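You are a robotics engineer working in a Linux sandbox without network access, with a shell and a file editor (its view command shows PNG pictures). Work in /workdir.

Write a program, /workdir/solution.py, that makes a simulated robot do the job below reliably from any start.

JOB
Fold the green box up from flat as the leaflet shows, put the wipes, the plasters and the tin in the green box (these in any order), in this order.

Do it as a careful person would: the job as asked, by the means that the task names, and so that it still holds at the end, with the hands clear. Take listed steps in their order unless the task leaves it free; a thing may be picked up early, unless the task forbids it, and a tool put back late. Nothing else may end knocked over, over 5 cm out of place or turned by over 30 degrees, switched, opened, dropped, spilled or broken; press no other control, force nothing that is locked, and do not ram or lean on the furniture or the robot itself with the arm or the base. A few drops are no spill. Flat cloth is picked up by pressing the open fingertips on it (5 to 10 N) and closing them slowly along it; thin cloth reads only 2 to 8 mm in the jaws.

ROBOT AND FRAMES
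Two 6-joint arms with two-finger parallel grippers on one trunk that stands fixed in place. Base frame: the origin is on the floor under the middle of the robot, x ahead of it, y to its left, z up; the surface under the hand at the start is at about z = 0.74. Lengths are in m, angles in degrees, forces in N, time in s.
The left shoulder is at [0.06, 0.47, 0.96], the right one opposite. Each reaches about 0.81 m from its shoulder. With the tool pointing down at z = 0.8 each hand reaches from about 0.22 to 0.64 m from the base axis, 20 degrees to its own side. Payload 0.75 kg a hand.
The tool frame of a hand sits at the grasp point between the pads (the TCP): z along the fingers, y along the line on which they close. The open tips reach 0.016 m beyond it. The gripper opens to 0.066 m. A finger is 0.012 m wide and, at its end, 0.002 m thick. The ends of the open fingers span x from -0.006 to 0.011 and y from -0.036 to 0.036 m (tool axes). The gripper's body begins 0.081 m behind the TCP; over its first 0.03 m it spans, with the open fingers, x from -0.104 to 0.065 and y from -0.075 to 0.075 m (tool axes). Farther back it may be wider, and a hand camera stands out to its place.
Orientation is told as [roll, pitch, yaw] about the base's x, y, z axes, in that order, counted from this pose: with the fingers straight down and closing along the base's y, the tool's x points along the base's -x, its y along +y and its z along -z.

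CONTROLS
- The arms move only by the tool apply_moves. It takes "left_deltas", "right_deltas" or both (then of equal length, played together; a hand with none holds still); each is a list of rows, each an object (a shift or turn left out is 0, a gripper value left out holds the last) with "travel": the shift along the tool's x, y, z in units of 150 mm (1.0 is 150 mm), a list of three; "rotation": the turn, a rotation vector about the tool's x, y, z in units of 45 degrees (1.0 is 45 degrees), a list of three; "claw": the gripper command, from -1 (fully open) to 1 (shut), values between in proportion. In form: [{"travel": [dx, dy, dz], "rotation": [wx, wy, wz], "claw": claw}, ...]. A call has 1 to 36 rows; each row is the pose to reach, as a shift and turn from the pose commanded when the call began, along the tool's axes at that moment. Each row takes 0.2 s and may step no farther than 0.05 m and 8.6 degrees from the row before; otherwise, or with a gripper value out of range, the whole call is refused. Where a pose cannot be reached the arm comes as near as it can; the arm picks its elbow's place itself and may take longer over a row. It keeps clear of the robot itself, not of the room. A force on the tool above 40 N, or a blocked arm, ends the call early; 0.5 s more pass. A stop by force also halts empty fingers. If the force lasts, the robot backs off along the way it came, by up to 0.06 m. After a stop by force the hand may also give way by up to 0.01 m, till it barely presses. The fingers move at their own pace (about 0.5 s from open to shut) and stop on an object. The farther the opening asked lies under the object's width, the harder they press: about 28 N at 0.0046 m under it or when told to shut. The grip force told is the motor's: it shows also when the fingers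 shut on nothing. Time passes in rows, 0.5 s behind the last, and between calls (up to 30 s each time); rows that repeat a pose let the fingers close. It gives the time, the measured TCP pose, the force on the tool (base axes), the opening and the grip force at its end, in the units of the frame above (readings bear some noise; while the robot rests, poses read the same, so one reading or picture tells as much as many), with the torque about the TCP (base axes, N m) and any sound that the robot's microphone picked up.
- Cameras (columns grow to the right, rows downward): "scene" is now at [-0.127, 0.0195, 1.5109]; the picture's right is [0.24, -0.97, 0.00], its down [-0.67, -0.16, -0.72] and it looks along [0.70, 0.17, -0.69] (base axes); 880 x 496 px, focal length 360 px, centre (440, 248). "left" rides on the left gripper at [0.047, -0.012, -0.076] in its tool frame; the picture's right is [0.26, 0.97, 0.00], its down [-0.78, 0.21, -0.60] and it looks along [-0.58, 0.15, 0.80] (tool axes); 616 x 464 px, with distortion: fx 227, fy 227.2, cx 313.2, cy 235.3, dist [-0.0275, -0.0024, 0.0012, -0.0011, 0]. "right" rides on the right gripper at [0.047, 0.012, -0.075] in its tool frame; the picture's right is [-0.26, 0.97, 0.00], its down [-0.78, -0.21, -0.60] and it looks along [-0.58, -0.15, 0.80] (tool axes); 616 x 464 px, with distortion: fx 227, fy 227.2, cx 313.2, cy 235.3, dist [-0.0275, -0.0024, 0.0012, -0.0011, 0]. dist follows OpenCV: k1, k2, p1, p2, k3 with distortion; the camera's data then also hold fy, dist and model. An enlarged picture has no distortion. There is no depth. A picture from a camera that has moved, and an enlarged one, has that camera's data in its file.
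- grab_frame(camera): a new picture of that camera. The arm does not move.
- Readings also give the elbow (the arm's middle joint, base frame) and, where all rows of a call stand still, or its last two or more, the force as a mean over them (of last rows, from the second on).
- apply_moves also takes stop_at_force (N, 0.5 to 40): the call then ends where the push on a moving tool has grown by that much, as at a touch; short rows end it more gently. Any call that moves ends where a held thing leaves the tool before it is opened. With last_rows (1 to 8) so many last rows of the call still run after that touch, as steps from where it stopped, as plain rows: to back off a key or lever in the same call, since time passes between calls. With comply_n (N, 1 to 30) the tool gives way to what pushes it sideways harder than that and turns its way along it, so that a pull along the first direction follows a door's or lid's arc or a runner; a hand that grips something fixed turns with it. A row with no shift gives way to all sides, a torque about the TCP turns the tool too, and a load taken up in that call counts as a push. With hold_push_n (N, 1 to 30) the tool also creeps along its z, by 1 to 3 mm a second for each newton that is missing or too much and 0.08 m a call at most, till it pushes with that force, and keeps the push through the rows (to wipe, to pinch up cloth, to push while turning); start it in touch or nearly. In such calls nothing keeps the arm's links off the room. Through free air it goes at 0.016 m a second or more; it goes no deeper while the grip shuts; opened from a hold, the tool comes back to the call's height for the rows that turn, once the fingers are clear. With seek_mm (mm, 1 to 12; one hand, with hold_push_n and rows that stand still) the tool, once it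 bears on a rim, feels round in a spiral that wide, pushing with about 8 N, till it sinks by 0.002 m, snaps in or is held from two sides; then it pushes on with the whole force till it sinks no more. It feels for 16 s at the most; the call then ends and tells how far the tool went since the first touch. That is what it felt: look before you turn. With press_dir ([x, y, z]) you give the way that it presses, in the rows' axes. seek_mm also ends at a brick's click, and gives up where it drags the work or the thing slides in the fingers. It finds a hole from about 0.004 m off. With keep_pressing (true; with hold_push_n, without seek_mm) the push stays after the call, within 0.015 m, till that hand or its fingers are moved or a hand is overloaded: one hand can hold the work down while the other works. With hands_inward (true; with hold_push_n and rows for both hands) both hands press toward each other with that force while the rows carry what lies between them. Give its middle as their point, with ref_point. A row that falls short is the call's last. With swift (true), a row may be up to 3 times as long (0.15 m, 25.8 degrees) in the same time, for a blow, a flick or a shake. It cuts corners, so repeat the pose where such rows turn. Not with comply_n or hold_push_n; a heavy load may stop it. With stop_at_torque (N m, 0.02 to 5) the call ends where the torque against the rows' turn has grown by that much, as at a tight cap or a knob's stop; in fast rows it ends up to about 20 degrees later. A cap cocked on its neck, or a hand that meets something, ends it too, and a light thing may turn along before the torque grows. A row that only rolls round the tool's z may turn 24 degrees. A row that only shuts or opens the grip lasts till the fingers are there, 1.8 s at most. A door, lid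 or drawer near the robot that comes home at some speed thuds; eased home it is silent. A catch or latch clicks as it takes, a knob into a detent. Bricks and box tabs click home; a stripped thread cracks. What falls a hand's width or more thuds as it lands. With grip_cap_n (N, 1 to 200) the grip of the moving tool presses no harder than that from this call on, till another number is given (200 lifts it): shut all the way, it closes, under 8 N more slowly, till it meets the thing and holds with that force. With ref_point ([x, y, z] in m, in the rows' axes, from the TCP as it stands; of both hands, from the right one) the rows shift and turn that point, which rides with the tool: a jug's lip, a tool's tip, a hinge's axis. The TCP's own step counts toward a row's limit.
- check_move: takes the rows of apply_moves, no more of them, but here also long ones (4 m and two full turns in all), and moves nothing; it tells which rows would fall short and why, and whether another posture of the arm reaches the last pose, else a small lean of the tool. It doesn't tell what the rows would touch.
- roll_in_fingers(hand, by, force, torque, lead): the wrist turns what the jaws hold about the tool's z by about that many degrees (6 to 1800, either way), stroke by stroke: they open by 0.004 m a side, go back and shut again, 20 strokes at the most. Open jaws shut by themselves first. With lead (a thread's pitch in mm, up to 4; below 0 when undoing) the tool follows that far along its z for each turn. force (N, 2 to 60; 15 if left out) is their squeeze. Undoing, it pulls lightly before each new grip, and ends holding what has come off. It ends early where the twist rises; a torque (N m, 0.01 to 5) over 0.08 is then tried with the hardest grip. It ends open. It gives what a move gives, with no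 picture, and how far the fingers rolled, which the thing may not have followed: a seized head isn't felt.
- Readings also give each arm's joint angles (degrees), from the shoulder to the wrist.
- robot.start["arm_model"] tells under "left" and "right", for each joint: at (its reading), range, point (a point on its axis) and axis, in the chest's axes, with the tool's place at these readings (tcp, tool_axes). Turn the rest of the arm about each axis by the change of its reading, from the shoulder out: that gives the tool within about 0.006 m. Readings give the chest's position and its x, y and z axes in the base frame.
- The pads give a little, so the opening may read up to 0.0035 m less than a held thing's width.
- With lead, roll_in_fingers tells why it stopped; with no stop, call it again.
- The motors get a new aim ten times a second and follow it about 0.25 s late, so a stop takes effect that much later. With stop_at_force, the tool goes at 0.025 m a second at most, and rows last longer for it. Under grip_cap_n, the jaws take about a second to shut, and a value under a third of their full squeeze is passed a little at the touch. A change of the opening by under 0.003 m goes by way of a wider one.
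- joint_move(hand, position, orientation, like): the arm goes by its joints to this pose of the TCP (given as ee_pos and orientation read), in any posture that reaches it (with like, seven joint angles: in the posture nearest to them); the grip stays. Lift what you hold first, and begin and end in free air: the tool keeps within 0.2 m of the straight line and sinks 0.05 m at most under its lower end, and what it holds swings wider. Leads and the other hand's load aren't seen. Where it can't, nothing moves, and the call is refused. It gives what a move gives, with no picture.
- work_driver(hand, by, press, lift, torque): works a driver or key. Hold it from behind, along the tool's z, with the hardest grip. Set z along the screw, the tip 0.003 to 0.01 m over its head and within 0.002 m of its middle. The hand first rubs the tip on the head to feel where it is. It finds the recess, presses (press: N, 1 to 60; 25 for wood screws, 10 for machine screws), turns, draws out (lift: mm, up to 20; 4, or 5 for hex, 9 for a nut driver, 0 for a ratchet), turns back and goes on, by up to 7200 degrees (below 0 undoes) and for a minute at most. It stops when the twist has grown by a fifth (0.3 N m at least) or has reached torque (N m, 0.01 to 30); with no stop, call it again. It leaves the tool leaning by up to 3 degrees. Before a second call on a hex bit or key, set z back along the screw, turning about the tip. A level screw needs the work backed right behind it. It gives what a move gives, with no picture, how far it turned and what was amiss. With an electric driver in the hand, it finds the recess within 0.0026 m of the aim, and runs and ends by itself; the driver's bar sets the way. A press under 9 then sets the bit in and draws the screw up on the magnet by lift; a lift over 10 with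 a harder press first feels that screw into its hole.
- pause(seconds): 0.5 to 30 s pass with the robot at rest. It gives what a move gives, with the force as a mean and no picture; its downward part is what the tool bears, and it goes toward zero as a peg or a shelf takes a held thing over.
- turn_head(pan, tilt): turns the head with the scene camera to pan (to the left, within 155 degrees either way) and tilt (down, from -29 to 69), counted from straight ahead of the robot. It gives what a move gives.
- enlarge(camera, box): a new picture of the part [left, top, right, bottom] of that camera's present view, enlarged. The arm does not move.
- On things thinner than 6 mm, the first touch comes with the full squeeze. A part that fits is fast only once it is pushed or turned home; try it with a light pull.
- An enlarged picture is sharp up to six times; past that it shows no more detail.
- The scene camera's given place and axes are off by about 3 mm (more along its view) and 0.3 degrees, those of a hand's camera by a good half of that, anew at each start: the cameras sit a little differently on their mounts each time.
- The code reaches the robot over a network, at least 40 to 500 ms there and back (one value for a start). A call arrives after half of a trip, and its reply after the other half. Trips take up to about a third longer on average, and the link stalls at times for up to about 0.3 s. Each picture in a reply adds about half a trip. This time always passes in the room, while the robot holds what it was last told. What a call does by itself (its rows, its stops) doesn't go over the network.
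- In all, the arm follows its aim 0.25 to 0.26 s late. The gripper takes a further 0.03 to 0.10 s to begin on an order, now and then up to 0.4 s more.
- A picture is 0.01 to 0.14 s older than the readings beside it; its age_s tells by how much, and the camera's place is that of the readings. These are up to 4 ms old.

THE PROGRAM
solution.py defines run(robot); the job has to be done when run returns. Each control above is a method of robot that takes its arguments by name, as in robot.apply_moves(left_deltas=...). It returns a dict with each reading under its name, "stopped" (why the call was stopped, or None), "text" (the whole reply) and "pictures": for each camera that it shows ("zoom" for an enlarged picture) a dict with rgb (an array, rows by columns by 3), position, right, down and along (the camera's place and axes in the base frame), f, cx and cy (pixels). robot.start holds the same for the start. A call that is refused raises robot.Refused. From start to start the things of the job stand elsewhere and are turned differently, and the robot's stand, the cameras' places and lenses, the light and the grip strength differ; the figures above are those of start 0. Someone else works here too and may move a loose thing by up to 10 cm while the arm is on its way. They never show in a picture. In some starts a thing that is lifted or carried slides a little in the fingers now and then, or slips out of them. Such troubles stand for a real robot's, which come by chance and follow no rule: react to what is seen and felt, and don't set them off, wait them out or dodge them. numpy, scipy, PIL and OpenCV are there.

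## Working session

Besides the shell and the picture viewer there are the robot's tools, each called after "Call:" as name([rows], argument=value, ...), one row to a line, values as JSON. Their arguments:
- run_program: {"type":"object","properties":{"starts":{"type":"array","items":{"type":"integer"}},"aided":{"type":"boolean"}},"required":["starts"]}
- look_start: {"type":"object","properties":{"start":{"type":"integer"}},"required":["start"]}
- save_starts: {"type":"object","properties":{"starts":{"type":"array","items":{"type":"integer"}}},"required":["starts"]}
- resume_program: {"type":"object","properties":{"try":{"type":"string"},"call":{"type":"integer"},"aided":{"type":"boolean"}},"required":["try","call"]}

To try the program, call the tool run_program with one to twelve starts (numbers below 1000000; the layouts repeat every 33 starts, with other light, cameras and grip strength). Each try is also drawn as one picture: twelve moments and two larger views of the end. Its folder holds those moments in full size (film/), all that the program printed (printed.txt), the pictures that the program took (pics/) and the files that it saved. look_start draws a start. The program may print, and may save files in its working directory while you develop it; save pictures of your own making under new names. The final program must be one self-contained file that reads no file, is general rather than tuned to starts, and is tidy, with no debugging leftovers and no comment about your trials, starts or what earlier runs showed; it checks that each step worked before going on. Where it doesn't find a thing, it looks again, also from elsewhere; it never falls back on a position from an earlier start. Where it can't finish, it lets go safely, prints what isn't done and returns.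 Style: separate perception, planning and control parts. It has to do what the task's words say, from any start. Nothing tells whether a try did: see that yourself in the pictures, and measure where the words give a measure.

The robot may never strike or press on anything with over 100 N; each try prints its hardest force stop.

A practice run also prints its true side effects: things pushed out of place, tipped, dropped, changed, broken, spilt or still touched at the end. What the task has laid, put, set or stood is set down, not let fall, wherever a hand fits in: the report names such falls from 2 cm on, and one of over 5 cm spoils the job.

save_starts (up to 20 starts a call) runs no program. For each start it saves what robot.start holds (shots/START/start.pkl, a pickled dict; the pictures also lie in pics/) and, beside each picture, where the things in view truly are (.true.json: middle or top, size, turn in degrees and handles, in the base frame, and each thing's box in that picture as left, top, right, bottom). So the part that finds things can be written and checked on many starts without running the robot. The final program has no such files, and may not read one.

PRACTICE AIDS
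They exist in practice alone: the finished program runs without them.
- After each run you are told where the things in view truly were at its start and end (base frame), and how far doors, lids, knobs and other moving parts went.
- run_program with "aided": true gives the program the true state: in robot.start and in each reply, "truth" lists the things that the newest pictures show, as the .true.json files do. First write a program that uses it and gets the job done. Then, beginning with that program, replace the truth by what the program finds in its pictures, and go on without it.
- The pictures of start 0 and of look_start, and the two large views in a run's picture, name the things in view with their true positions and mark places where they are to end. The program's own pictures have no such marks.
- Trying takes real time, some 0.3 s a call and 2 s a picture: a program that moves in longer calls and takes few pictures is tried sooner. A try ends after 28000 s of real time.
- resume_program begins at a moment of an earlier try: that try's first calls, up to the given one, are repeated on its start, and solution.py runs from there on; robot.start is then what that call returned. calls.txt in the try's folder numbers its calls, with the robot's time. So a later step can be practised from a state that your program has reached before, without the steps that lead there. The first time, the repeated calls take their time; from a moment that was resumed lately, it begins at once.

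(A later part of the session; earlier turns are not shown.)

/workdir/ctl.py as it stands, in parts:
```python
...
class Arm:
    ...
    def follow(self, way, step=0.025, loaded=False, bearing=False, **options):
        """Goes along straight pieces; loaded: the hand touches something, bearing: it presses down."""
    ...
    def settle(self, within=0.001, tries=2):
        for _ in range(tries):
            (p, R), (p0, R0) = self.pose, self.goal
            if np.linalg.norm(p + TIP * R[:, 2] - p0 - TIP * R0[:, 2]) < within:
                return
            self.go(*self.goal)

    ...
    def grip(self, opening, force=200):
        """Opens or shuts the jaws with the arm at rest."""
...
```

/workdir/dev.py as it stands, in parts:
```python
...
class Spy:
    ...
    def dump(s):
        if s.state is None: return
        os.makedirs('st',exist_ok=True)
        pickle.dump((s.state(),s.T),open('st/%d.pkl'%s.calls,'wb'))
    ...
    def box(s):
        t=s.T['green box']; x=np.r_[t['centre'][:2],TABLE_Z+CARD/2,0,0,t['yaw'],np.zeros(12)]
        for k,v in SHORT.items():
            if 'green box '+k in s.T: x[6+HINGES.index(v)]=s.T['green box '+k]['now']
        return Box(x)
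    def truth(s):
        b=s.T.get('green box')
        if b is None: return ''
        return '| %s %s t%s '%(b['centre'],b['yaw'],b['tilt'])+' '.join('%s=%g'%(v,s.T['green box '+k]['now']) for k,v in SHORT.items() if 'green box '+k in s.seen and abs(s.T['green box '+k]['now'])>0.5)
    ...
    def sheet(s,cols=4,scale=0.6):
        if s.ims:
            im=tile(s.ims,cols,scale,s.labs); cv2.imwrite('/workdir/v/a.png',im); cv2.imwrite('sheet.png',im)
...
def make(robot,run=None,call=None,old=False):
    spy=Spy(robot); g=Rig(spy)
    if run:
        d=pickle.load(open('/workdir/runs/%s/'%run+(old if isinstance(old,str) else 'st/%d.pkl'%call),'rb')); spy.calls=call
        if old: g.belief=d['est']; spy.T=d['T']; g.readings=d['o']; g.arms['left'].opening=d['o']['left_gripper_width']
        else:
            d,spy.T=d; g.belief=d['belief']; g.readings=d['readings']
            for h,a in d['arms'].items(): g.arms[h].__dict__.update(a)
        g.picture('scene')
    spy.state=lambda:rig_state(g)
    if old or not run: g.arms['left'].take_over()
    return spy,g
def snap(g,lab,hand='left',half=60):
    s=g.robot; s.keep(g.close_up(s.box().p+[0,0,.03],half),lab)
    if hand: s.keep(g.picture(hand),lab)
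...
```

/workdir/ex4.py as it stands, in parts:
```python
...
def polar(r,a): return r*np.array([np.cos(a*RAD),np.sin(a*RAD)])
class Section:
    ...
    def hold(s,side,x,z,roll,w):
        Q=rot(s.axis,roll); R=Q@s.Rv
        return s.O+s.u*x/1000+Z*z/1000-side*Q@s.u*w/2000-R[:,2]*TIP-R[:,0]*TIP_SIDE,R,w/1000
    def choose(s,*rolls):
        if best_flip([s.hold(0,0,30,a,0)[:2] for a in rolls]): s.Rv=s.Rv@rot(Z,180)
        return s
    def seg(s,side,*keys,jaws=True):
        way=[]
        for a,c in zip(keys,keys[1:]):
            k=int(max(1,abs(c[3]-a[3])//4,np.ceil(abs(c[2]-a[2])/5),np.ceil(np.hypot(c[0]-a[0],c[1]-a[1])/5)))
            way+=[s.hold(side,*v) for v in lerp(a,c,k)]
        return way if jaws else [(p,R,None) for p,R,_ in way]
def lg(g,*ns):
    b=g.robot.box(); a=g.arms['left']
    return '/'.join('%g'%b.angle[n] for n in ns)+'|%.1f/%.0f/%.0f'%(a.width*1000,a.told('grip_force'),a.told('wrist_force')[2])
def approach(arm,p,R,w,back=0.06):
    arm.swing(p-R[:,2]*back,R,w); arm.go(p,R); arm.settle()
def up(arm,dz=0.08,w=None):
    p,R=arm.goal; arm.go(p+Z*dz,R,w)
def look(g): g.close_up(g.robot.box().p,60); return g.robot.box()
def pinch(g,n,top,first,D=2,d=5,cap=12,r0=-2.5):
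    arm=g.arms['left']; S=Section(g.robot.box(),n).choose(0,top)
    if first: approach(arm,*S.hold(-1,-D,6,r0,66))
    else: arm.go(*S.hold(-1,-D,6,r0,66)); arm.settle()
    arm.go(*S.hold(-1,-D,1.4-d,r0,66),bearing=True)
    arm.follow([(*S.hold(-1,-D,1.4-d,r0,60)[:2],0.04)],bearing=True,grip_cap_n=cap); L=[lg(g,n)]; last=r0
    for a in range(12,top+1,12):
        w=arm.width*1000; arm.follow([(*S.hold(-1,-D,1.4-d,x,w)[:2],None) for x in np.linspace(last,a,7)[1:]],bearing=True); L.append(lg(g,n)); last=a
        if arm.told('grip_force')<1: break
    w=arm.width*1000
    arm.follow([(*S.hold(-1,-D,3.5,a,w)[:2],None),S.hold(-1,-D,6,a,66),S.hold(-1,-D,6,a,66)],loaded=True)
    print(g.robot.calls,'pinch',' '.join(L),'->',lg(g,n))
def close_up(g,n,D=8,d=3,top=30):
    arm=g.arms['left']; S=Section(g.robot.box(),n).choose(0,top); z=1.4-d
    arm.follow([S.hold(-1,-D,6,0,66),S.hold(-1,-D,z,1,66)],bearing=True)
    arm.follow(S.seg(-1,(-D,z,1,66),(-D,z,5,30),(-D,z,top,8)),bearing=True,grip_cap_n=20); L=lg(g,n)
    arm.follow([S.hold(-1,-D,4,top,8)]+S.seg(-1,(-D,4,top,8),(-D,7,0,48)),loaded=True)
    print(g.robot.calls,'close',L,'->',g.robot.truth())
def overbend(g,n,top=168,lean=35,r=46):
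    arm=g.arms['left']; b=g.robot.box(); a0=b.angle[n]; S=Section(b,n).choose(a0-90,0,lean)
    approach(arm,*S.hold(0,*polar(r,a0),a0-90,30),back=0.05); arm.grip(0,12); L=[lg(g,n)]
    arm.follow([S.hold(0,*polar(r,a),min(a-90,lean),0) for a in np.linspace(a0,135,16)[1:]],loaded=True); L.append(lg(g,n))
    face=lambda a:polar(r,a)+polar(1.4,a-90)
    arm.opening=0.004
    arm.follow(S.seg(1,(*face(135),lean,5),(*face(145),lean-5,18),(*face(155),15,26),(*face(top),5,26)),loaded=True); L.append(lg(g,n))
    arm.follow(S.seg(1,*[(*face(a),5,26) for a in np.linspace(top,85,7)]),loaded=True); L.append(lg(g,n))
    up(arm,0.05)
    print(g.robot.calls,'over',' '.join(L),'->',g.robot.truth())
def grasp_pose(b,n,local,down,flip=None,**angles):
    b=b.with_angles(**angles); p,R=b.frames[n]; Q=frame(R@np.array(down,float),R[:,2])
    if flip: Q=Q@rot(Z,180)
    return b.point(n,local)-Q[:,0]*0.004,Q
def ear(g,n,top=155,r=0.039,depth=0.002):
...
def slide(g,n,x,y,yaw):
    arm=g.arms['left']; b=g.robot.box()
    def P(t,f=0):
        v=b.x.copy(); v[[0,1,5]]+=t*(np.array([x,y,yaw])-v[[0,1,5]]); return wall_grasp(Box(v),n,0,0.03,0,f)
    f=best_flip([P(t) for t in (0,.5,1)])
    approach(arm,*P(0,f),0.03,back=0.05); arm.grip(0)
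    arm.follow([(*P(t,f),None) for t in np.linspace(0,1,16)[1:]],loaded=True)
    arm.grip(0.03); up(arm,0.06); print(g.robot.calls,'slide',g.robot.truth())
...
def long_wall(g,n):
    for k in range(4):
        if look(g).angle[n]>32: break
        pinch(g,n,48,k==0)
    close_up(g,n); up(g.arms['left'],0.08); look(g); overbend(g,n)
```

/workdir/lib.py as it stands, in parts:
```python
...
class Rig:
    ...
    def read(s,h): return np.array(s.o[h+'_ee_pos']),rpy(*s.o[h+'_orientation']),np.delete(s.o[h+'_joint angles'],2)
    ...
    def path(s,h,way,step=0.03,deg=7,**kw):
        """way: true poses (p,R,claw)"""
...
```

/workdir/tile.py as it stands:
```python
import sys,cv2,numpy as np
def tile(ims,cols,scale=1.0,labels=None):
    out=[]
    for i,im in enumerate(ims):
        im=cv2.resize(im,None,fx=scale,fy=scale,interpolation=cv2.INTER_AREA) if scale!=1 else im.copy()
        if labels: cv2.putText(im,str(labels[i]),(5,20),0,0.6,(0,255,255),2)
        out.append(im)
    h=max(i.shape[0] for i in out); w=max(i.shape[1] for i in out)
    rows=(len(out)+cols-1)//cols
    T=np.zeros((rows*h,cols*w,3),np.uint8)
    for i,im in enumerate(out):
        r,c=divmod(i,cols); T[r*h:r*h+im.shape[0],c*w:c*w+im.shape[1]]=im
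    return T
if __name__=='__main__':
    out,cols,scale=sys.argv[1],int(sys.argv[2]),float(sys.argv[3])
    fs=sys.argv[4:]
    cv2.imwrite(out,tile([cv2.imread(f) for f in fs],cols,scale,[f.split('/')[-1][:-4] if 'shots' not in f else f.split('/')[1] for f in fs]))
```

Call:
resume_program(try="031_start9", call=18, aided=true)

```text
start 9: the program ran to its end; ended at 54 s after 20 calls; force stops 0; side effects: gift back is still touched; picture: runs/033_start9/film.png
truly, at the start (base frame, m): green box middle [0.352, 0.179, 0.741], turned -60.0 degrees; wipes middle [0.447, -0.154, 0.762], turned -46.0 degrees; green box inside top [0.356, 0.181, 0.743], turned -60.0 degrees; plasters middle [0.501, -0.095, 0.759], turned -42.0 degrees; tin middle [0.555, -0.036, 0.761], turned -42.0 degrees; green box front wall middle [0.273, 0.134, 0.741], turned to 0.0 degrees (shut 90.0, open 0.0); green box right front ear middle [0.335, 0.028, 0.741], turned to 0.0 degrees (shut 90.0, open 0.0); green box left outer wall middle [0.289, 0.289, 0.741], turned to 0.0 degrees (shut 90.0, open 0.0); green box left front ear middle [0.214, 0.24, 0.741], turned to 0.0 degrees (shut 90.0, open 0.0); green box right inner wall middle [0.447, 0.012, 0.741], turned to 0.0 degrees (shut 90.0, open 0.0); green box back wall middle [0.431, 0.224, 0.741], turned to 0.0 degrees (shut 90.0, open 0.0); small bamboo board middle [0.504, -0.091, 0.743], turned -42.0 degrees; green box left wall top middle [0.273, 0.317, 0.741], turned to 0.0 degrees (shut 90.0, open 0.0); green box right wall top middle [0.431, 0.04, 0.741], turned to 0.0 degrees (shut 90.0, open 0.0); green box right outer wall middle [0.415, 0.068, 0.741], turned to 0.0 degrees (shut 90.0, open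 0.0); green box left back ear middle [0.369, 0.329, 0.741], turned to 0.0 degrees (shut 90.0, open 0.0)
truly, at the end (base frame, m): green box middle [0.393, 0.261, 0.744], turned -70.0 degrees; wipes middle [0.447, -0.154, 0.762], turned -46.0 degrees; green box inside top [0.397, 0.262, 0.745], turned -70.0 degrees; plasters middle [0.501, -0.095, 0.759], turned -42.0 degrees; tin middle [0.555, -0.036, 0.761], turned -42.0 degrees; green box back wall middle [0.477, 0.291, 0.749], turned to 17.2 degrees (shut 90.0, open 0.0); green box right back ear middle [0.517, 0.176, 0.749], turned to 0.0 degrees (shut 90.0, open 0.0); green box left back ear middle [0.435, 0.406, 0.749], turned to 0.0 degrees (shut 90.0, open 0.0); green box right outer wall middle [0.436, 0.141, 0.744], turned to 0.2 degrees (shut 90.0, open 0.0); green box left outer wall middle [0.35, 0.381, 0.744], turned to 0.3 degrees (shut 90.0, open 0.0); green box front wall middle [0.308, 0.23, 0.747], turned to 0.2 degrees (shut 90.0, open 0.0); green box right wall top middle [0.447, 0.11, 0.744], turned to 0.0 degrees (shut 90.0, open 0.0); green box left wall top middle [0.339, 0.411, 0.744], turned to -0.0 degrees (shut 90.0, open 0.0); green box right front ear middle [0.35, 0.116, 0.747], turned to 0.0 degrees (shut 90.0, open 0.0); green box right inner wall middle [0.458, 0.081, 0.744], turned to 0.0 degrees (shut 90.0, open 0.0); green box left front ear middle [0.268, 0.346, 0.747], turned to 0.1 degrees (shut 90.0, open 0.0)
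truly, parts that move: green box front wall turns from 90 (shut) to 0 (open) degrees: 0 at the start, 0 to 0.2 on the way, 0.2 at the end; green box right front ear turns from 90 (shut) to 0 (open) degrees: 0 at the start, 0 to 0 on the way, 0 at the end; green box left outer wall turns from 90 (shut) to 0 (open) degrees: 0 at the start, 0 to 0.3 on the way, 0.3 at the end; green box left front ear turns from 90 (shut) to 0 (open) degrees: 0 at the start, 0 to 0.1 on the way, 0.1 at the end; green box right inner wall turns from 90 (shut) to 0 (open) degrees: 0 at the start, 0 to 0 on the way, 0 at the end; green box back wall turns from 90 (shut) to 0 (open) degrees: 0 at the start, 0 to 45.5 on the way, 17.2 at the end; green box left wall top turns from 90 (shut) to 0 (open) degrees: 0 at the start, 0 to 0 on the way, -0 at the end; green box right wall top turns from 90 (shut) to 0 (open) degrees: 0 at the start, 0 to 0 on the way, 0 at the end
23 at 0|65.9/0/-1 (-3.3,5.6) (62.5,2.8) roll -2.4 shift 0.0 [0.3, 0.3, -0.7]
24 down 0|65.9/0/19 (-3.8,0.3) (62.1,-2.6) roll -2.5 shift 0.0 [-8.4, 4.3, 18.7]
25 shut 0.7|55.3/18/21 (1.6,0.4) (56.9,-1.9) roll -2.3 shift -0.3 [-3.9, 3.1, 21.3]
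26 2 5.3|55.3/18/19 (1.8,0.8) (57.1,3.1) roll 2.4 shift -0.3 [-2.9, 2.2, 19.4]
27 6 9.3|53.2/18/17 (3.5,1.1) (56.3,7.1) roll 6.5 shift 0.6 [-1.0, 2.1, 16.9]
28 10 13.3|53.2/18/20 (3.4,1.3) (55.8,11.0) roll 10.4 shift 0.6 [-1.4, 1.9, 19.7]
29 14 17.3|53.2/18/21 (3.5,1.6) (55.0,14.9) roll 14.5 shift 0.6 [-2.7, 1.8, 20.6]
30 18 21.2|53.2/18/21 (3.7,1.8) (54.1,18.7) roll 18.6 shift 0.6 [-4.0, 2.6, 21.3]
31 22 25.5|53.2/18/21 (3.3,1.9) (52.4,22.6) roll 22.8 shift 0.6 [-4.1, 2.3, 20.7]
32 26 29.3|53.2/18/24 (3.4,2.1) (50.9,26.1) roll 26.8 shift 0.6 [-6.2, 3.6, 24.3]
33 30 33.2|53.2/18/17 (3.1,2.4) (48.8,29.6) roll 30.7 shift 0.6 [-2.8, 1.6, 16.9]
34 34 37.2|53.2/18/21 (2.9,2.7) (46.6,33.1) roll 34.8 shift 0.6 [-7.6, 2.4, 20.6]
35 38 41.4|53.1/17/20 (2.7,3.0) (44.0,36.5) roll 39.1 shift 0.6 [-5.6, 2.9, 19.8]
36 42 45.5|53.1/18/20 (2.7,3.2) (41.4,39.5) roll 43.2 shift 0.6 [-6.6, 2.5, 20.3]
37 46 17.4|40.3/0/7 (5.4,2.8) (33.0,32.1) roll 46.7 shift 2.5 [0.1, 0.3, 7.2]
38 50 17.2|38.3/0/15 (5.5,2.5) (29.5,32.4) roll 51.2 shift 2.5 [-1.0, 1.6, 15.2]
```

```bash
cd /workdir
python3 - <<'E'
s=open('ex4.py').read()
a=s.index("def pinch("); b=s.index("def close_up(")
s=s[:a]+'''def pinch(g,n,top,first,D=3,d=8,cap=20,r0=-2.5):
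    arm=g.arms['left']; S=Section(g.robot.box(),n).choose(0,top)
    if first: approach(arm,*S.hold(-1,-D,6,r0,66))
    else: arm.go(*S.hold(-1,-D,6,r0,66)); arm.settle()
    arm.go(*S.hold(-1,-D,1.4-d,r0,66),bearing=True)
    arm.follow([(*S.hold(-1,-D,1.4-d,r0,60)[:2],0.045)],bearing=True,grip_cap_n=cap); L=[lg(g,n)]; w=max(arm.width*1000,56)
    arm.follow([(*S.hold(-1,-D,1.4-d,x,w)[:2],None) for x in np.linspace(r0,top,15)[1:]],bearing=True); L.append(lg(g,n))
    arm.follow([(*S.hold(-1,-D,5,top,w)[:2],None),S.hold(-1,-D,8,top,66),S.hold(-1,-D,8,top,66)],loaded=True)
    print(g.robot.calls,'pinch',' '.join(L),'->',lg(g,n))
'''+s[b:]
s=s.replace("        pinch(g,n,48,k==0)","""        if g.robot.box().angle[n]<10: pinch(g,n,42,k==0)
        else: pinch(g,n,45,k==0,D=5,d=5,cap=12)""")
open('ex4.py','w').write(s)
E
cat > solution.py <<'E'
import os,sys
sys.path.insert(0,"/workdir")
from ex4 import *
def run(robot):
    spy,g=make(robot,'031_start9',18); arm=g.arms['left']
    try:
        for n in 'BF': long_wall(g,n)
        look(g); slide(g,'F',0.39,0.27,-100)
        snap(g,'walls')
        for n in ('RF','LF','RB','LB'): look(g); ear(g,n)
        snap(g,'ears')
    except Interrupted as e: print('INT',str(e)[:100]); snap(g,'int')
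    finally: spy.dump(); spy.sheet(2,1)
E
```

```text
(no output)
```

Call:
resume_program(try="031_start9", call=18, aided=true)

```text
start 9: the program ran to its end; ended at 104 s after 44 calls; force stops 0; side effects: none; picture: runs/034_start9/film.png
truly, at the start (base frame, m): green box middle [0.352, 0.179, 0.741], turned -60.0 degrees; wipes middle [0.447, -0.154, 0.762], turned -46.0 degrees; green box inside top [0.356, 0.181, 0.743], turned -60.0 degrees; plasters middle [0.501, -0.095, 0.759], turned -42.0 degrees; tin middle [0.555, -0.036, 0.761], turned -42.0 degrees; green box front wall middle [0.273, 0.134, 0.741], turned to 0.0 degrees (shut 90.0, open 0.0); green box right front ear middle [0.335, 0.028, 0.741], turned to 0.0 degrees (shut 90.0, open 0.0); green box left outer wall middle [0.289, 0.289, 0.741], turned to 0.0 degrees (shut 90.0, open 0.0); green box left front ear middle [0.214, 0.24, 0.741], turned to 0.0 degrees (shut 90.0, open 0.0); green box right inner wall middle [0.447, 0.012, 0.741], turned to 0.0 degrees (shut 90.0, open 0.0); green box back wall middle [0.431, 0.224, 0.741], turned to 0.0 degrees (shut 90.0, open 0.0); small bamboo board middle [0.504, -0.091, 0.743], turned -42.0 degrees; green box left wall top middle [0.273, 0.317, 0.741], turned to 0.0 degrees (shut 90.0, open 0.0); green box right wall top middle [0.431, 0.04, 0.741], turned to 0.0 degrees (shut 90.0, open 0.0); green box right outer wall middle [0.415, 0.068, 0.741], turned to 0.0 degrees (shut 90.0, open 0.0); green box left back ear middle [0.369, 0.329, 0.741], turned to 0.0 degrees (shut 90.0, open 0.0)
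truly, at the end (base frame, m): green box middle [0.332, 0.239, 0.741], turned -72.0 degrees; wipes middle [0.447, -0.154, 0.762], turned -46.0 degrees; green box inside top [0.336, 0.241, 0.743], turned -72.0 degrees; plasters middle [0.501, -0.095, 0.759], turned -42.0 degrees; tin middle [0.555, -0.036, 0.761], turned -42.0 degrees; green box front wall middle [0.246, 0.212, 0.742], turned to 0.6 degrees (shut 90.0, open 0.0); green box right front ear middle [0.284, 0.096, 0.742], turned to 0.2 degrees (shut 90.0, open 0.0); green box left front ear middle [0.21, 0.329, 0.742], turned to 0.2 degrees (shut 90.0, open 0.0); green box right outer wall middle [0.371, 0.118, 0.742], turned to 0.0 degrees (shut 90.0, open 0.0); green box left outer wall middle [0.293, 0.361, 0.742], turned to 0.0 degrees (shut 90.0, open 0.0); green box back wall middle [0.406, 0.263, 0.766], turned to 57.0 degrees (shut 90.0, open 0.0); green box right wall top middle [0.381, 0.087, 0.742], turned to -0.0 degrees (shut 90.0, open 0.0); green box left wall top middle [0.284, 0.392, 0.742], turned to -0.0 degrees (shut 90.0, open 0.0); green box right back ear middle [0.442, 0.146, 0.765], turned to 0.0 degrees (shut 90.0, open 0.0); green box left back ear middle [0.368, 0.379, 0.765], turned to 0.0 degrees (shut 90.0, open 0.0); green box right inner wall middle [0.39, 0.057, 0.742], turned to -0.0 degrees (shut 90.0, open 0.0)
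truly, parts that move: green box front wall turns from 90 (shut) to 0 (open) degrees: 0 at the start, 0 to 0.6 on the way, 0.6 at the end; green box right front ear turns from 90 (shut) to 0 (open) degrees: 0 at the start, 0 to 0.2 on the way, 0.2 at the end; green box left outer wall turns from 90 (shut) to 0 (open) degrees: 0 at the start, 0 to 0.3 on the way, 0 at the end; green box left front ear turns from 90 (shut) to 0 (open) degrees: 0 at the start, 0 to 0.2 on the way, 0.2 at the end; green box right inner wall turns from 90 (shut) to 0 (open) degrees: 0 at the start, 0 to 0 on the way, -0 at the end; green box back wall turns from 90 (shut) to 0 (open) degrees: 0 at the start, 0 to 128.1 on the way, 57 at the end; green box left wall top turns from 90 (shut) to 0 (open) degrees: 0 at the start, -0.1 to 0 on the way, -0 at the end; green box right wall top turns from 90 (shut) to 0 (open) degrees: 0 at the start, 0 to 0 on the way, -0 at the end
27 pinch 0.7|55.3/18/20 45.3|54.4/18/18 -> 18|66.2/0/-3
33 pinch 18.9|53.9/6/11 67.8|48.7/8/6 -> 32|65.9/0/-2
41 pinch 32.2|48.2/6/14 34.1|44.3/0/3 -> 34|66.1/0/-2
45 close 110.9|6.7/0/9 -> | [0.376, 0.252, 0.741] -70.0 t0 F=0.6 B=56.8
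56 over 56.6|2.1/14/1 128.1|2.2/14/13 66.6|23.1/0/2 57|23.1/0/1 -> | [0.332, 0.239, 0.741] -72.0 t0 F=0.6 B=57
INT left hand out of reach, approached as far as the arm can: row 2 (row 2: the arm would meet the robot
```

```bash
cd /workdir
python3 - <<'E'
s=open('ex4.py').read()
a=s.index("def overbend("); b=s.index("def grasp_pose(")
s=s[:a]+'''def overbend(g,n,top=170,lean=44,r=45):
    arm=g.arms['left']; b=g.robot.box(); a0=b.angle[n]; S=Section(b,n).choose(a0-90,0,lean); o='F' if n=='B' else 'B'
    approach(arm,*S.hold(0,*polar(r,a0),a0-90,30),back=0.05); arm.grip(0,8); L=[lg(g,n)]
    face=lambda a:polar(r,a)+polar(1.4,a-90)
    way=[S.hold(0,*polar(r,a),a-90,0) for a in np.linspace(a0,90+lean,16)[1:]]
    arm.follow(way+S.seg(1,(*face(90+lean),lean,2.8),(*face(156),lean-3,7.5),jaws=False),loaded=True); L.append(lg(g,n,o))
    first=S.hold(1,*face(157),lean-5,14)
    arm.follow([(*first[:2],None),S.hold(1,*face(158),lean-8,18)]+S.seg(1,(*face(158),lean-8,18),(*face(163),20,18),(*face(top),10,18)),loaded=True); L.append(lg(g,n,o))
    arm.follow(S.seg(1,*[(*face(a),10,18) for a in np.linspace(top,85,7)]),loaded=True); L.append(lg(g,n,o))
    up(arm,0.05)
    print(g.robot.calls,'over',' '.join(L),'->',g.robot.truth())
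'''+s[b:]
s=s.replace("if look(g).angle[n]>32: break","if look(g).angle[n]>29: break")
open('ex4.py','w').write(s)
E
cat > solution.py <<'E'
import os,sys
sys.path.insert(0,"/workdir")
from ex4 import *
def run(robot):
    spy,g=make(robot,'034_start9',45); arm=g.arms['left']
    try:
        up(arm); look(g); overbend(g,'B')
        look(g); slide(g,'B',0.40,0.26,-75)
        long_wall(g,'F')
        look(g); slide(g,'F',0.39,0.27,-100)
        snap(g,'walls')
        for n in ('RF','LF','RB','LB'): look(g); ear(g,n)
        snap(g,'ears')
    except Interrupted as e: print('INT',str(e)[:100]); snap(g,'int')
    finally: spy.dump(); spy.sheet(2,1)
E
```

```text
(no output)
```

Call:
resume_program(try="034_start9", call=45, aided=true)

```text
start 9: the program crashed; ended at 77 s after 2 calls; force stops 0; side effects: gift back is still touched; picture: runs/035_start9/film.png
truly, at the start (base frame, m): green box middle [0.352, 0.179, 0.741], turned -60.0 degrees; wipes middle [0.447, -0.154, 0.762], turned -46.0 degrees; green box inside top [0.356, 0.181, 0.743], turned -60.0 degrees; plasters middle [0.501, -0.095, 0.759], turned -42.0 degrees; tin middle [0.555, -0.036, 0.761], turned -42.0 degrees; green box front wall middle [0.273, 0.134, 0.741], turned to 0.0 degrees (shut 90.0, open 0.0); green box right front ear middle [0.335, 0.028, 0.741], turned to 0.0 degrees (shut 90.0, open 0.0); green box left outer wall middle [0.289, 0.289, 0.741], turned to 0.0 degrees (shut 90.0, open 0.0); green box left front ear middle [0.214, 0.24, 0.741], turned to 0.0 degrees (shut 90.0, open 0.0); green box right inner wall middle [0.447, 0.012, 0.741], turned to 0.0 degrees (shut 90.0, open 0.0); green box back wall middle [0.431, 0.224, 0.741], turned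 to 0.0 degrees (shut 90.0, open 0.0); small bamboo board middle [0.504, -0.091, 0.743], turned -42.0 degrees; green box left wall top middle [0.273, 0.317, 0.741], turned to 0.0 degrees (shut 90.0, open 0.0); green box right wall top middle [0.431, 0.04, 0.741], turned to 0.0 degrees (shut 90.0, open 0.0); green box right outer wall middle [0.415, 0.068, 0.741], turned to 0.0 degrees (shut 90.0, open 0.0); green box left back ear middle [0.369, 0.329, 0.741], turned to 0.0 degrees (shut 90.0, open 0.0)
truly, at the end (base frame, m): green box middle [0.376, 0.252, 0.741], turned -70.0 degrees; wipes middle [0.447, -0.154, 0.762], turned -46.0 degrees; green box inside top [0.379, 0.253, 0.743], turned -70.0 degrees; plasters middle [0.501, -0.095, 0.759], turned -42.0 degrees; tin middle [0.555, -0.036, 0.761], turned -42.0 degrees; green box back wall middle [0.449, 0.279, 0.766], turned to 56.7 degrees (shut 90.0, open 0.0); green box right back ear middle [0.49, 0.163, 0.765], turned to 0.0 degrees (shut 90.0, open 0.0); green box left back ear middle [0.406, 0.393, 0.765], turned to 0.0 degrees (shut 90.0, open 0.0); green box right outer wall middle [0.419, 0.132, 0.742], turned to 0.0 degrees (shut 90.0, open 0.0); green box left outer wall middle [0.332, 0.372, 0.742], turned to 0.0 degrees (shut 90.0, open 0.0); green box front wall middle [0.291, 0.221, 0.742], turned to 0.6 degrees (shut 90.0, open 0.0); green box right wall top middle [0.43, 0.102, 0.742], turned to -0.0 degrees (shut 90.0, open 0.0); green box left wall top middle [0.321, 0.402, 0.742], turned to -0.1 degrees (shut 90.0, open 0.0); green box right inner wall middle [0.441, 0.072, 0.742], turned to -0.0 degrees (shut 90.0, open 0.0); green box left inner wall middle [0.31, 0.432, 0.742],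 turned to -0.0 degrees (shut 90.0, open 0.0); green box right front ear middle [0.334, 0.107, 0.742], turned to 0.2 degrees (shut 90.0, open 0.0)
truly, parts that move: green box front wall turns from 90 (shut) to 0 (open) degrees: 0 at the start, 0 to 0.6 on the way, 0.6 at the end; green box right front ear turns from 90 (shut) to 0 (open) degrees: 0 at the start, 0 to 0.2 on the way, 0.2 at the end; green box left outer wall turns from 90 (shut) to 0 (open) degrees: 0 at the start, 0 to 0.3 on the way, 0 at the end; green box left front ear turns from 90 (shut) to 0 (open) degrees: 0 at the start, 0 to 0.2 on the way, 0.2 at the end; green box right inner wall turns from 90 (shut) to 0 (open) degrees: 0 at the start, 0 to 0 on the way, -0 at the end; green box back wall turns from 90 (shut) to 0 (open) degrees: 0 at the start, 0 to 110.9 on the way, 56.7 at the end; green box left wall top turns from 90 (shut) to 0 (open) degrees: 0 at the start, -0.1 to 0 on the way, -0.1 at the end; green box right wall top turns from 90 (shut) to 0 (open) degrees: 0 at the start, 0 to 0 on the way, -0 at the end
Traceback (most recent call last):
  File "solution.py", line 7, in run
    up(arm); look(g); overbend(g,'B')
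    ~~^^^^^
  File "/workdir/ex4.py", line 26, in up
    p,R=arm.goal; arm.go(p+Z*dz,R,w)
                  ~~~~~~^^^^^^^^^^^^
  File "/workdir/ctl.py", line 98, in go
    self.follow([(p, R, opening)], **options)
    ~~~~~~~~~~~^^^^^^^^^^^^^^^^^^^^^^^^^^^^^^
  File "/workdir/ctl.py", line 95, in follow
    self.play(rows, loaded or bearing, bearing, options)
    ~~~~~~~~~^^^^^^^^^^^^^^^^^^^^^^^^^^^^^^^^^^^^^^^^^^^
  File "/workdir/ctl.py", line 133, in play
    done += self.send(aims[done:done + 36], options, loaded)
            ~~~~~~~~~^^^^^^^^^^^^^^^^^^^^^^^^^^^^^^^^^^^^^^^
  File "/workdir/ctl.py", line 146, in send
    reply = self.rig.call("apply_moves", **{self.hand + "_deltas": rows}, **options)
  File "/workdir/ctl.py", line 178, in call
    reply = getattr(self.robot, name)(**arguments)
  File "/workdir/dev.py", line 21, in call
    s.dump(); o=f(**kw); s.calls+=1; s.note(o)
                ~^^^^^^
Refused: row 1 steps farther than a row can; nothing moved
```

```bash
cd /workdir; python3 - <<'E'
s=open('dev.py').read()
s=s.replace("g.arms[h].__dict__.update(a)\n","g.arms[h].__dict__.update(a); g.arms[h].goal=g.arms[h].pose\n")
open('dev.py','w').write(s)
E
```

```text
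(no output)
```

Call:
resume_program(try="034_start9", call=45, aided=true)

```text
start 9: the program ran to its end; ended at 118 s after 25 calls; force stops 1, the hardest at 40 N; side effects: none; picture: runs/036_start9/film.png
truly, at the start (base frame, m): green box middle [0.352, 0.179, 0.741], turned -60.0 degrees; wipes middle [0.447, -0.154, 0.762], turned -46.0 degrees; green box inside top [0.356, 0.181, 0.743], turned -60.0 degrees; plasters middle [0.501, -0.095, 0.759], turned -42.0 degrees; tin middle [0.555, -0.036, 0.761], turned -42.0 degrees; green box front wall middle [0.273, 0.134, 0.741], turned to 0.0 degrees (shut 90.0, open 0.0); green box right front ear middle [0.335, 0.028, 0.741], turned to 0.0 degrees (shut 90.0, open 0.0); green box left outer wall middle [0.289, 0.289, 0.741], turned to 0.0 degrees (shut 90.0, open 0.0); green box left front ear middle [0.214, 0.24, 0.741], turned to 0.0 degrees (shut 90.0, open 0.0); green box right inner wall middle [0.447, 0.012, 0.741], turned to 0.0 degrees (shut 90.0, open 0.0); green box back wall middle [0.431, 0.224, 0.741], turned to 0.0 degrees (shut 90.0, open 0.0); small bamboo board middle [0.504, -0.091, 0.743], turned -42.0 degrees; green box left wall top middle [0.273, 0.317, 0.741], turned to 0.0 degrees (shut 90.0, open 0.0); green box right wall top middle [0.431, 0.04, 0.741], turned to 0.0 degrees (shut 90.0, open 0.0); green box right outer wall middle [0.415, 0.068, 0.741], turned to 0.0 degrees (shut 90.0, open 0.0); green box left back ear middle [0.369, 0.329, 0.741], turned to 0.0 degrees (shut 90.0, open 0.0)
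truly, at the end (base frame, m): green box middle [0.399, 0.259, 0.741], turned -75.0 degrees; wipes middle [0.447, -0.154, 0.762], turned -46.0 degrees; green box inside top [0.403, 0.26, 0.743], turned -75.0 degrees; plasters middle [0.501, -0.095, 0.759], turned -42.0 degrees; tin middle [0.555, -0.036, 0.761], turned -42.0 degrees; green box front wall middle [0.312, 0.236, 0.742], turned to 0.6 degrees (shut 90.0, open 0.0); green box right front ear middle [0.345, 0.118, 0.742], turned to 0.2 degrees (shut 90.0, open 0.0); green box left front ear middle [0.281, 0.354, 0.742], turned to 0.2 degrees (shut 90.0, open 0.0); green box right outer wall middle [0.433, 0.136, 0.742], turned to 0.2 degrees (shut 90.0, open 0.0); green box left outer wall middle [0.366, 0.382, 0.742], turned to 0.1 degrees (shut 90.0, open 0.0); green box back wall middle [0.469, 0.278, 0.769], turned to 68.9 degrees (shut 90.0, open 0.0); green box right wall top middle [0.441, 0.105, 0.742], turned to -0.0 degrees (shut 90.0, open 0.0); green box left wall top middle [0.357, 0.414, 0.742], turned to -0.1 degrees (shut 90.0, open 0.0); green box right back ear middle [0.501, 0.16, 0.767], turned to -1.2 degrees (shut 90.0, open 0.0); green box left back ear middle [0.437, 0.396, 0.767], turned to -1.2 degrees (shut 90.0, open 0.0); green box right inner wall middle [0.449, 0.074, 0.742], turned to -0.0 degrees (shut 90.0, open 0.0)
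truly, parts that move: green box front wall turns from 90 (shut) to 0 (open) degrees: 0 at the start, 0 to 0.6 on the way, 0.6 at the end; green box right front ear turns from 90 (shut) to 0 (open) degrees: 0 at the start, 0 to 0.2 on the way, 0.2 at the end; green box left outer wall turns from 90 (shut) to 0 (open) degrees: 0 at the start, 0 to 0.2 on the way, 0.1 at the end; green box left front ear turns from 90 (shut) to 0 (open) degrees: 0 at the start, 0 to 0.2 on the way, 0.2 at the end; green box right inner wall turns from 90 (shut) to 0 (open) degrees: 0 at the start, 0 to 0 on the way, -0 at the end; green box back wall turns from 90 (shut) to 0 (open) degrees: 0 at the start, 0 to 141.4 on the way, 68.9 at the end; green box left wall top turns from 90 (shut) to 0 (open) degrees: 0 at the start, -0.1 to 0 on the way, -0.1 at the end; green box right wall top turns from 90 (shut) to 0 (open) degrees: 0 at the start, 0 to 0 on the way, -0 at the end
  !! 54 [('stopped in row 6 (left hand)', 'the held thing left the tool; the commanded pose is now the measured one')]
56 over 56.7|2.1/9/0 141.4/0.6|3.7/10/19 137.1/0.6|18.6/6/14 69/0.6|18.5/0/-0 -> | [0.349, 0.245, 0.741] -70.0 t0 F=0.6 B=68.9 LB=-1.2 RB=-1.2
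64 slide | [0.399, 0.259, 0.741] -75.0 t0 F=0.6 B=68.9 LB=-1.2 RB=-1.2
  !! 68 [('stopped in row 1 (left hand)', 'the force on the tool passed its limit at 40 N (the readings are from after the stop); the commanded pose is now the measured one')]
INT stopped in row 1 (left hand): the force on the tool passed its limit at 40 N (the readings are from
```

```bash
cd /workdir && ls && wc -l *.py
```

```text
__pycache__
ana1.py
ana2.py
ana3.py
ana4.py
ana5.py
ana6.py
ana7.py
ana8.py
ctl.py
deck.pkl
dev.py
err.pkl
ex.py
ex2.py
ex3.py
ex4.py
geo.py
kin.py
lib.py
pics
pr.sh
rect.py
runs
shots
solution.py
start0
summ.py
t1.py
t2.py
tile.py
v
vis.py
   14 ana1.py
   34 ana2.py
   19 ana3.py
   22 ana4.py
   26 ana5.py
   28 ana6.py
    9 ana7.py
   16 ana8.py
  197 ctl.py
   71 dev.py
  237 ex.py
   54 ex2.py
   50 ex3.py
  100 ex4.py
   15 geo.py
   61 kin.py
  134 lib.py
   13 rect.py
   15 solution.py
   10 summ.py
    8 t1.py
   11 t2.py
   17 tile.py
  285 vis.py
 1446 total
```

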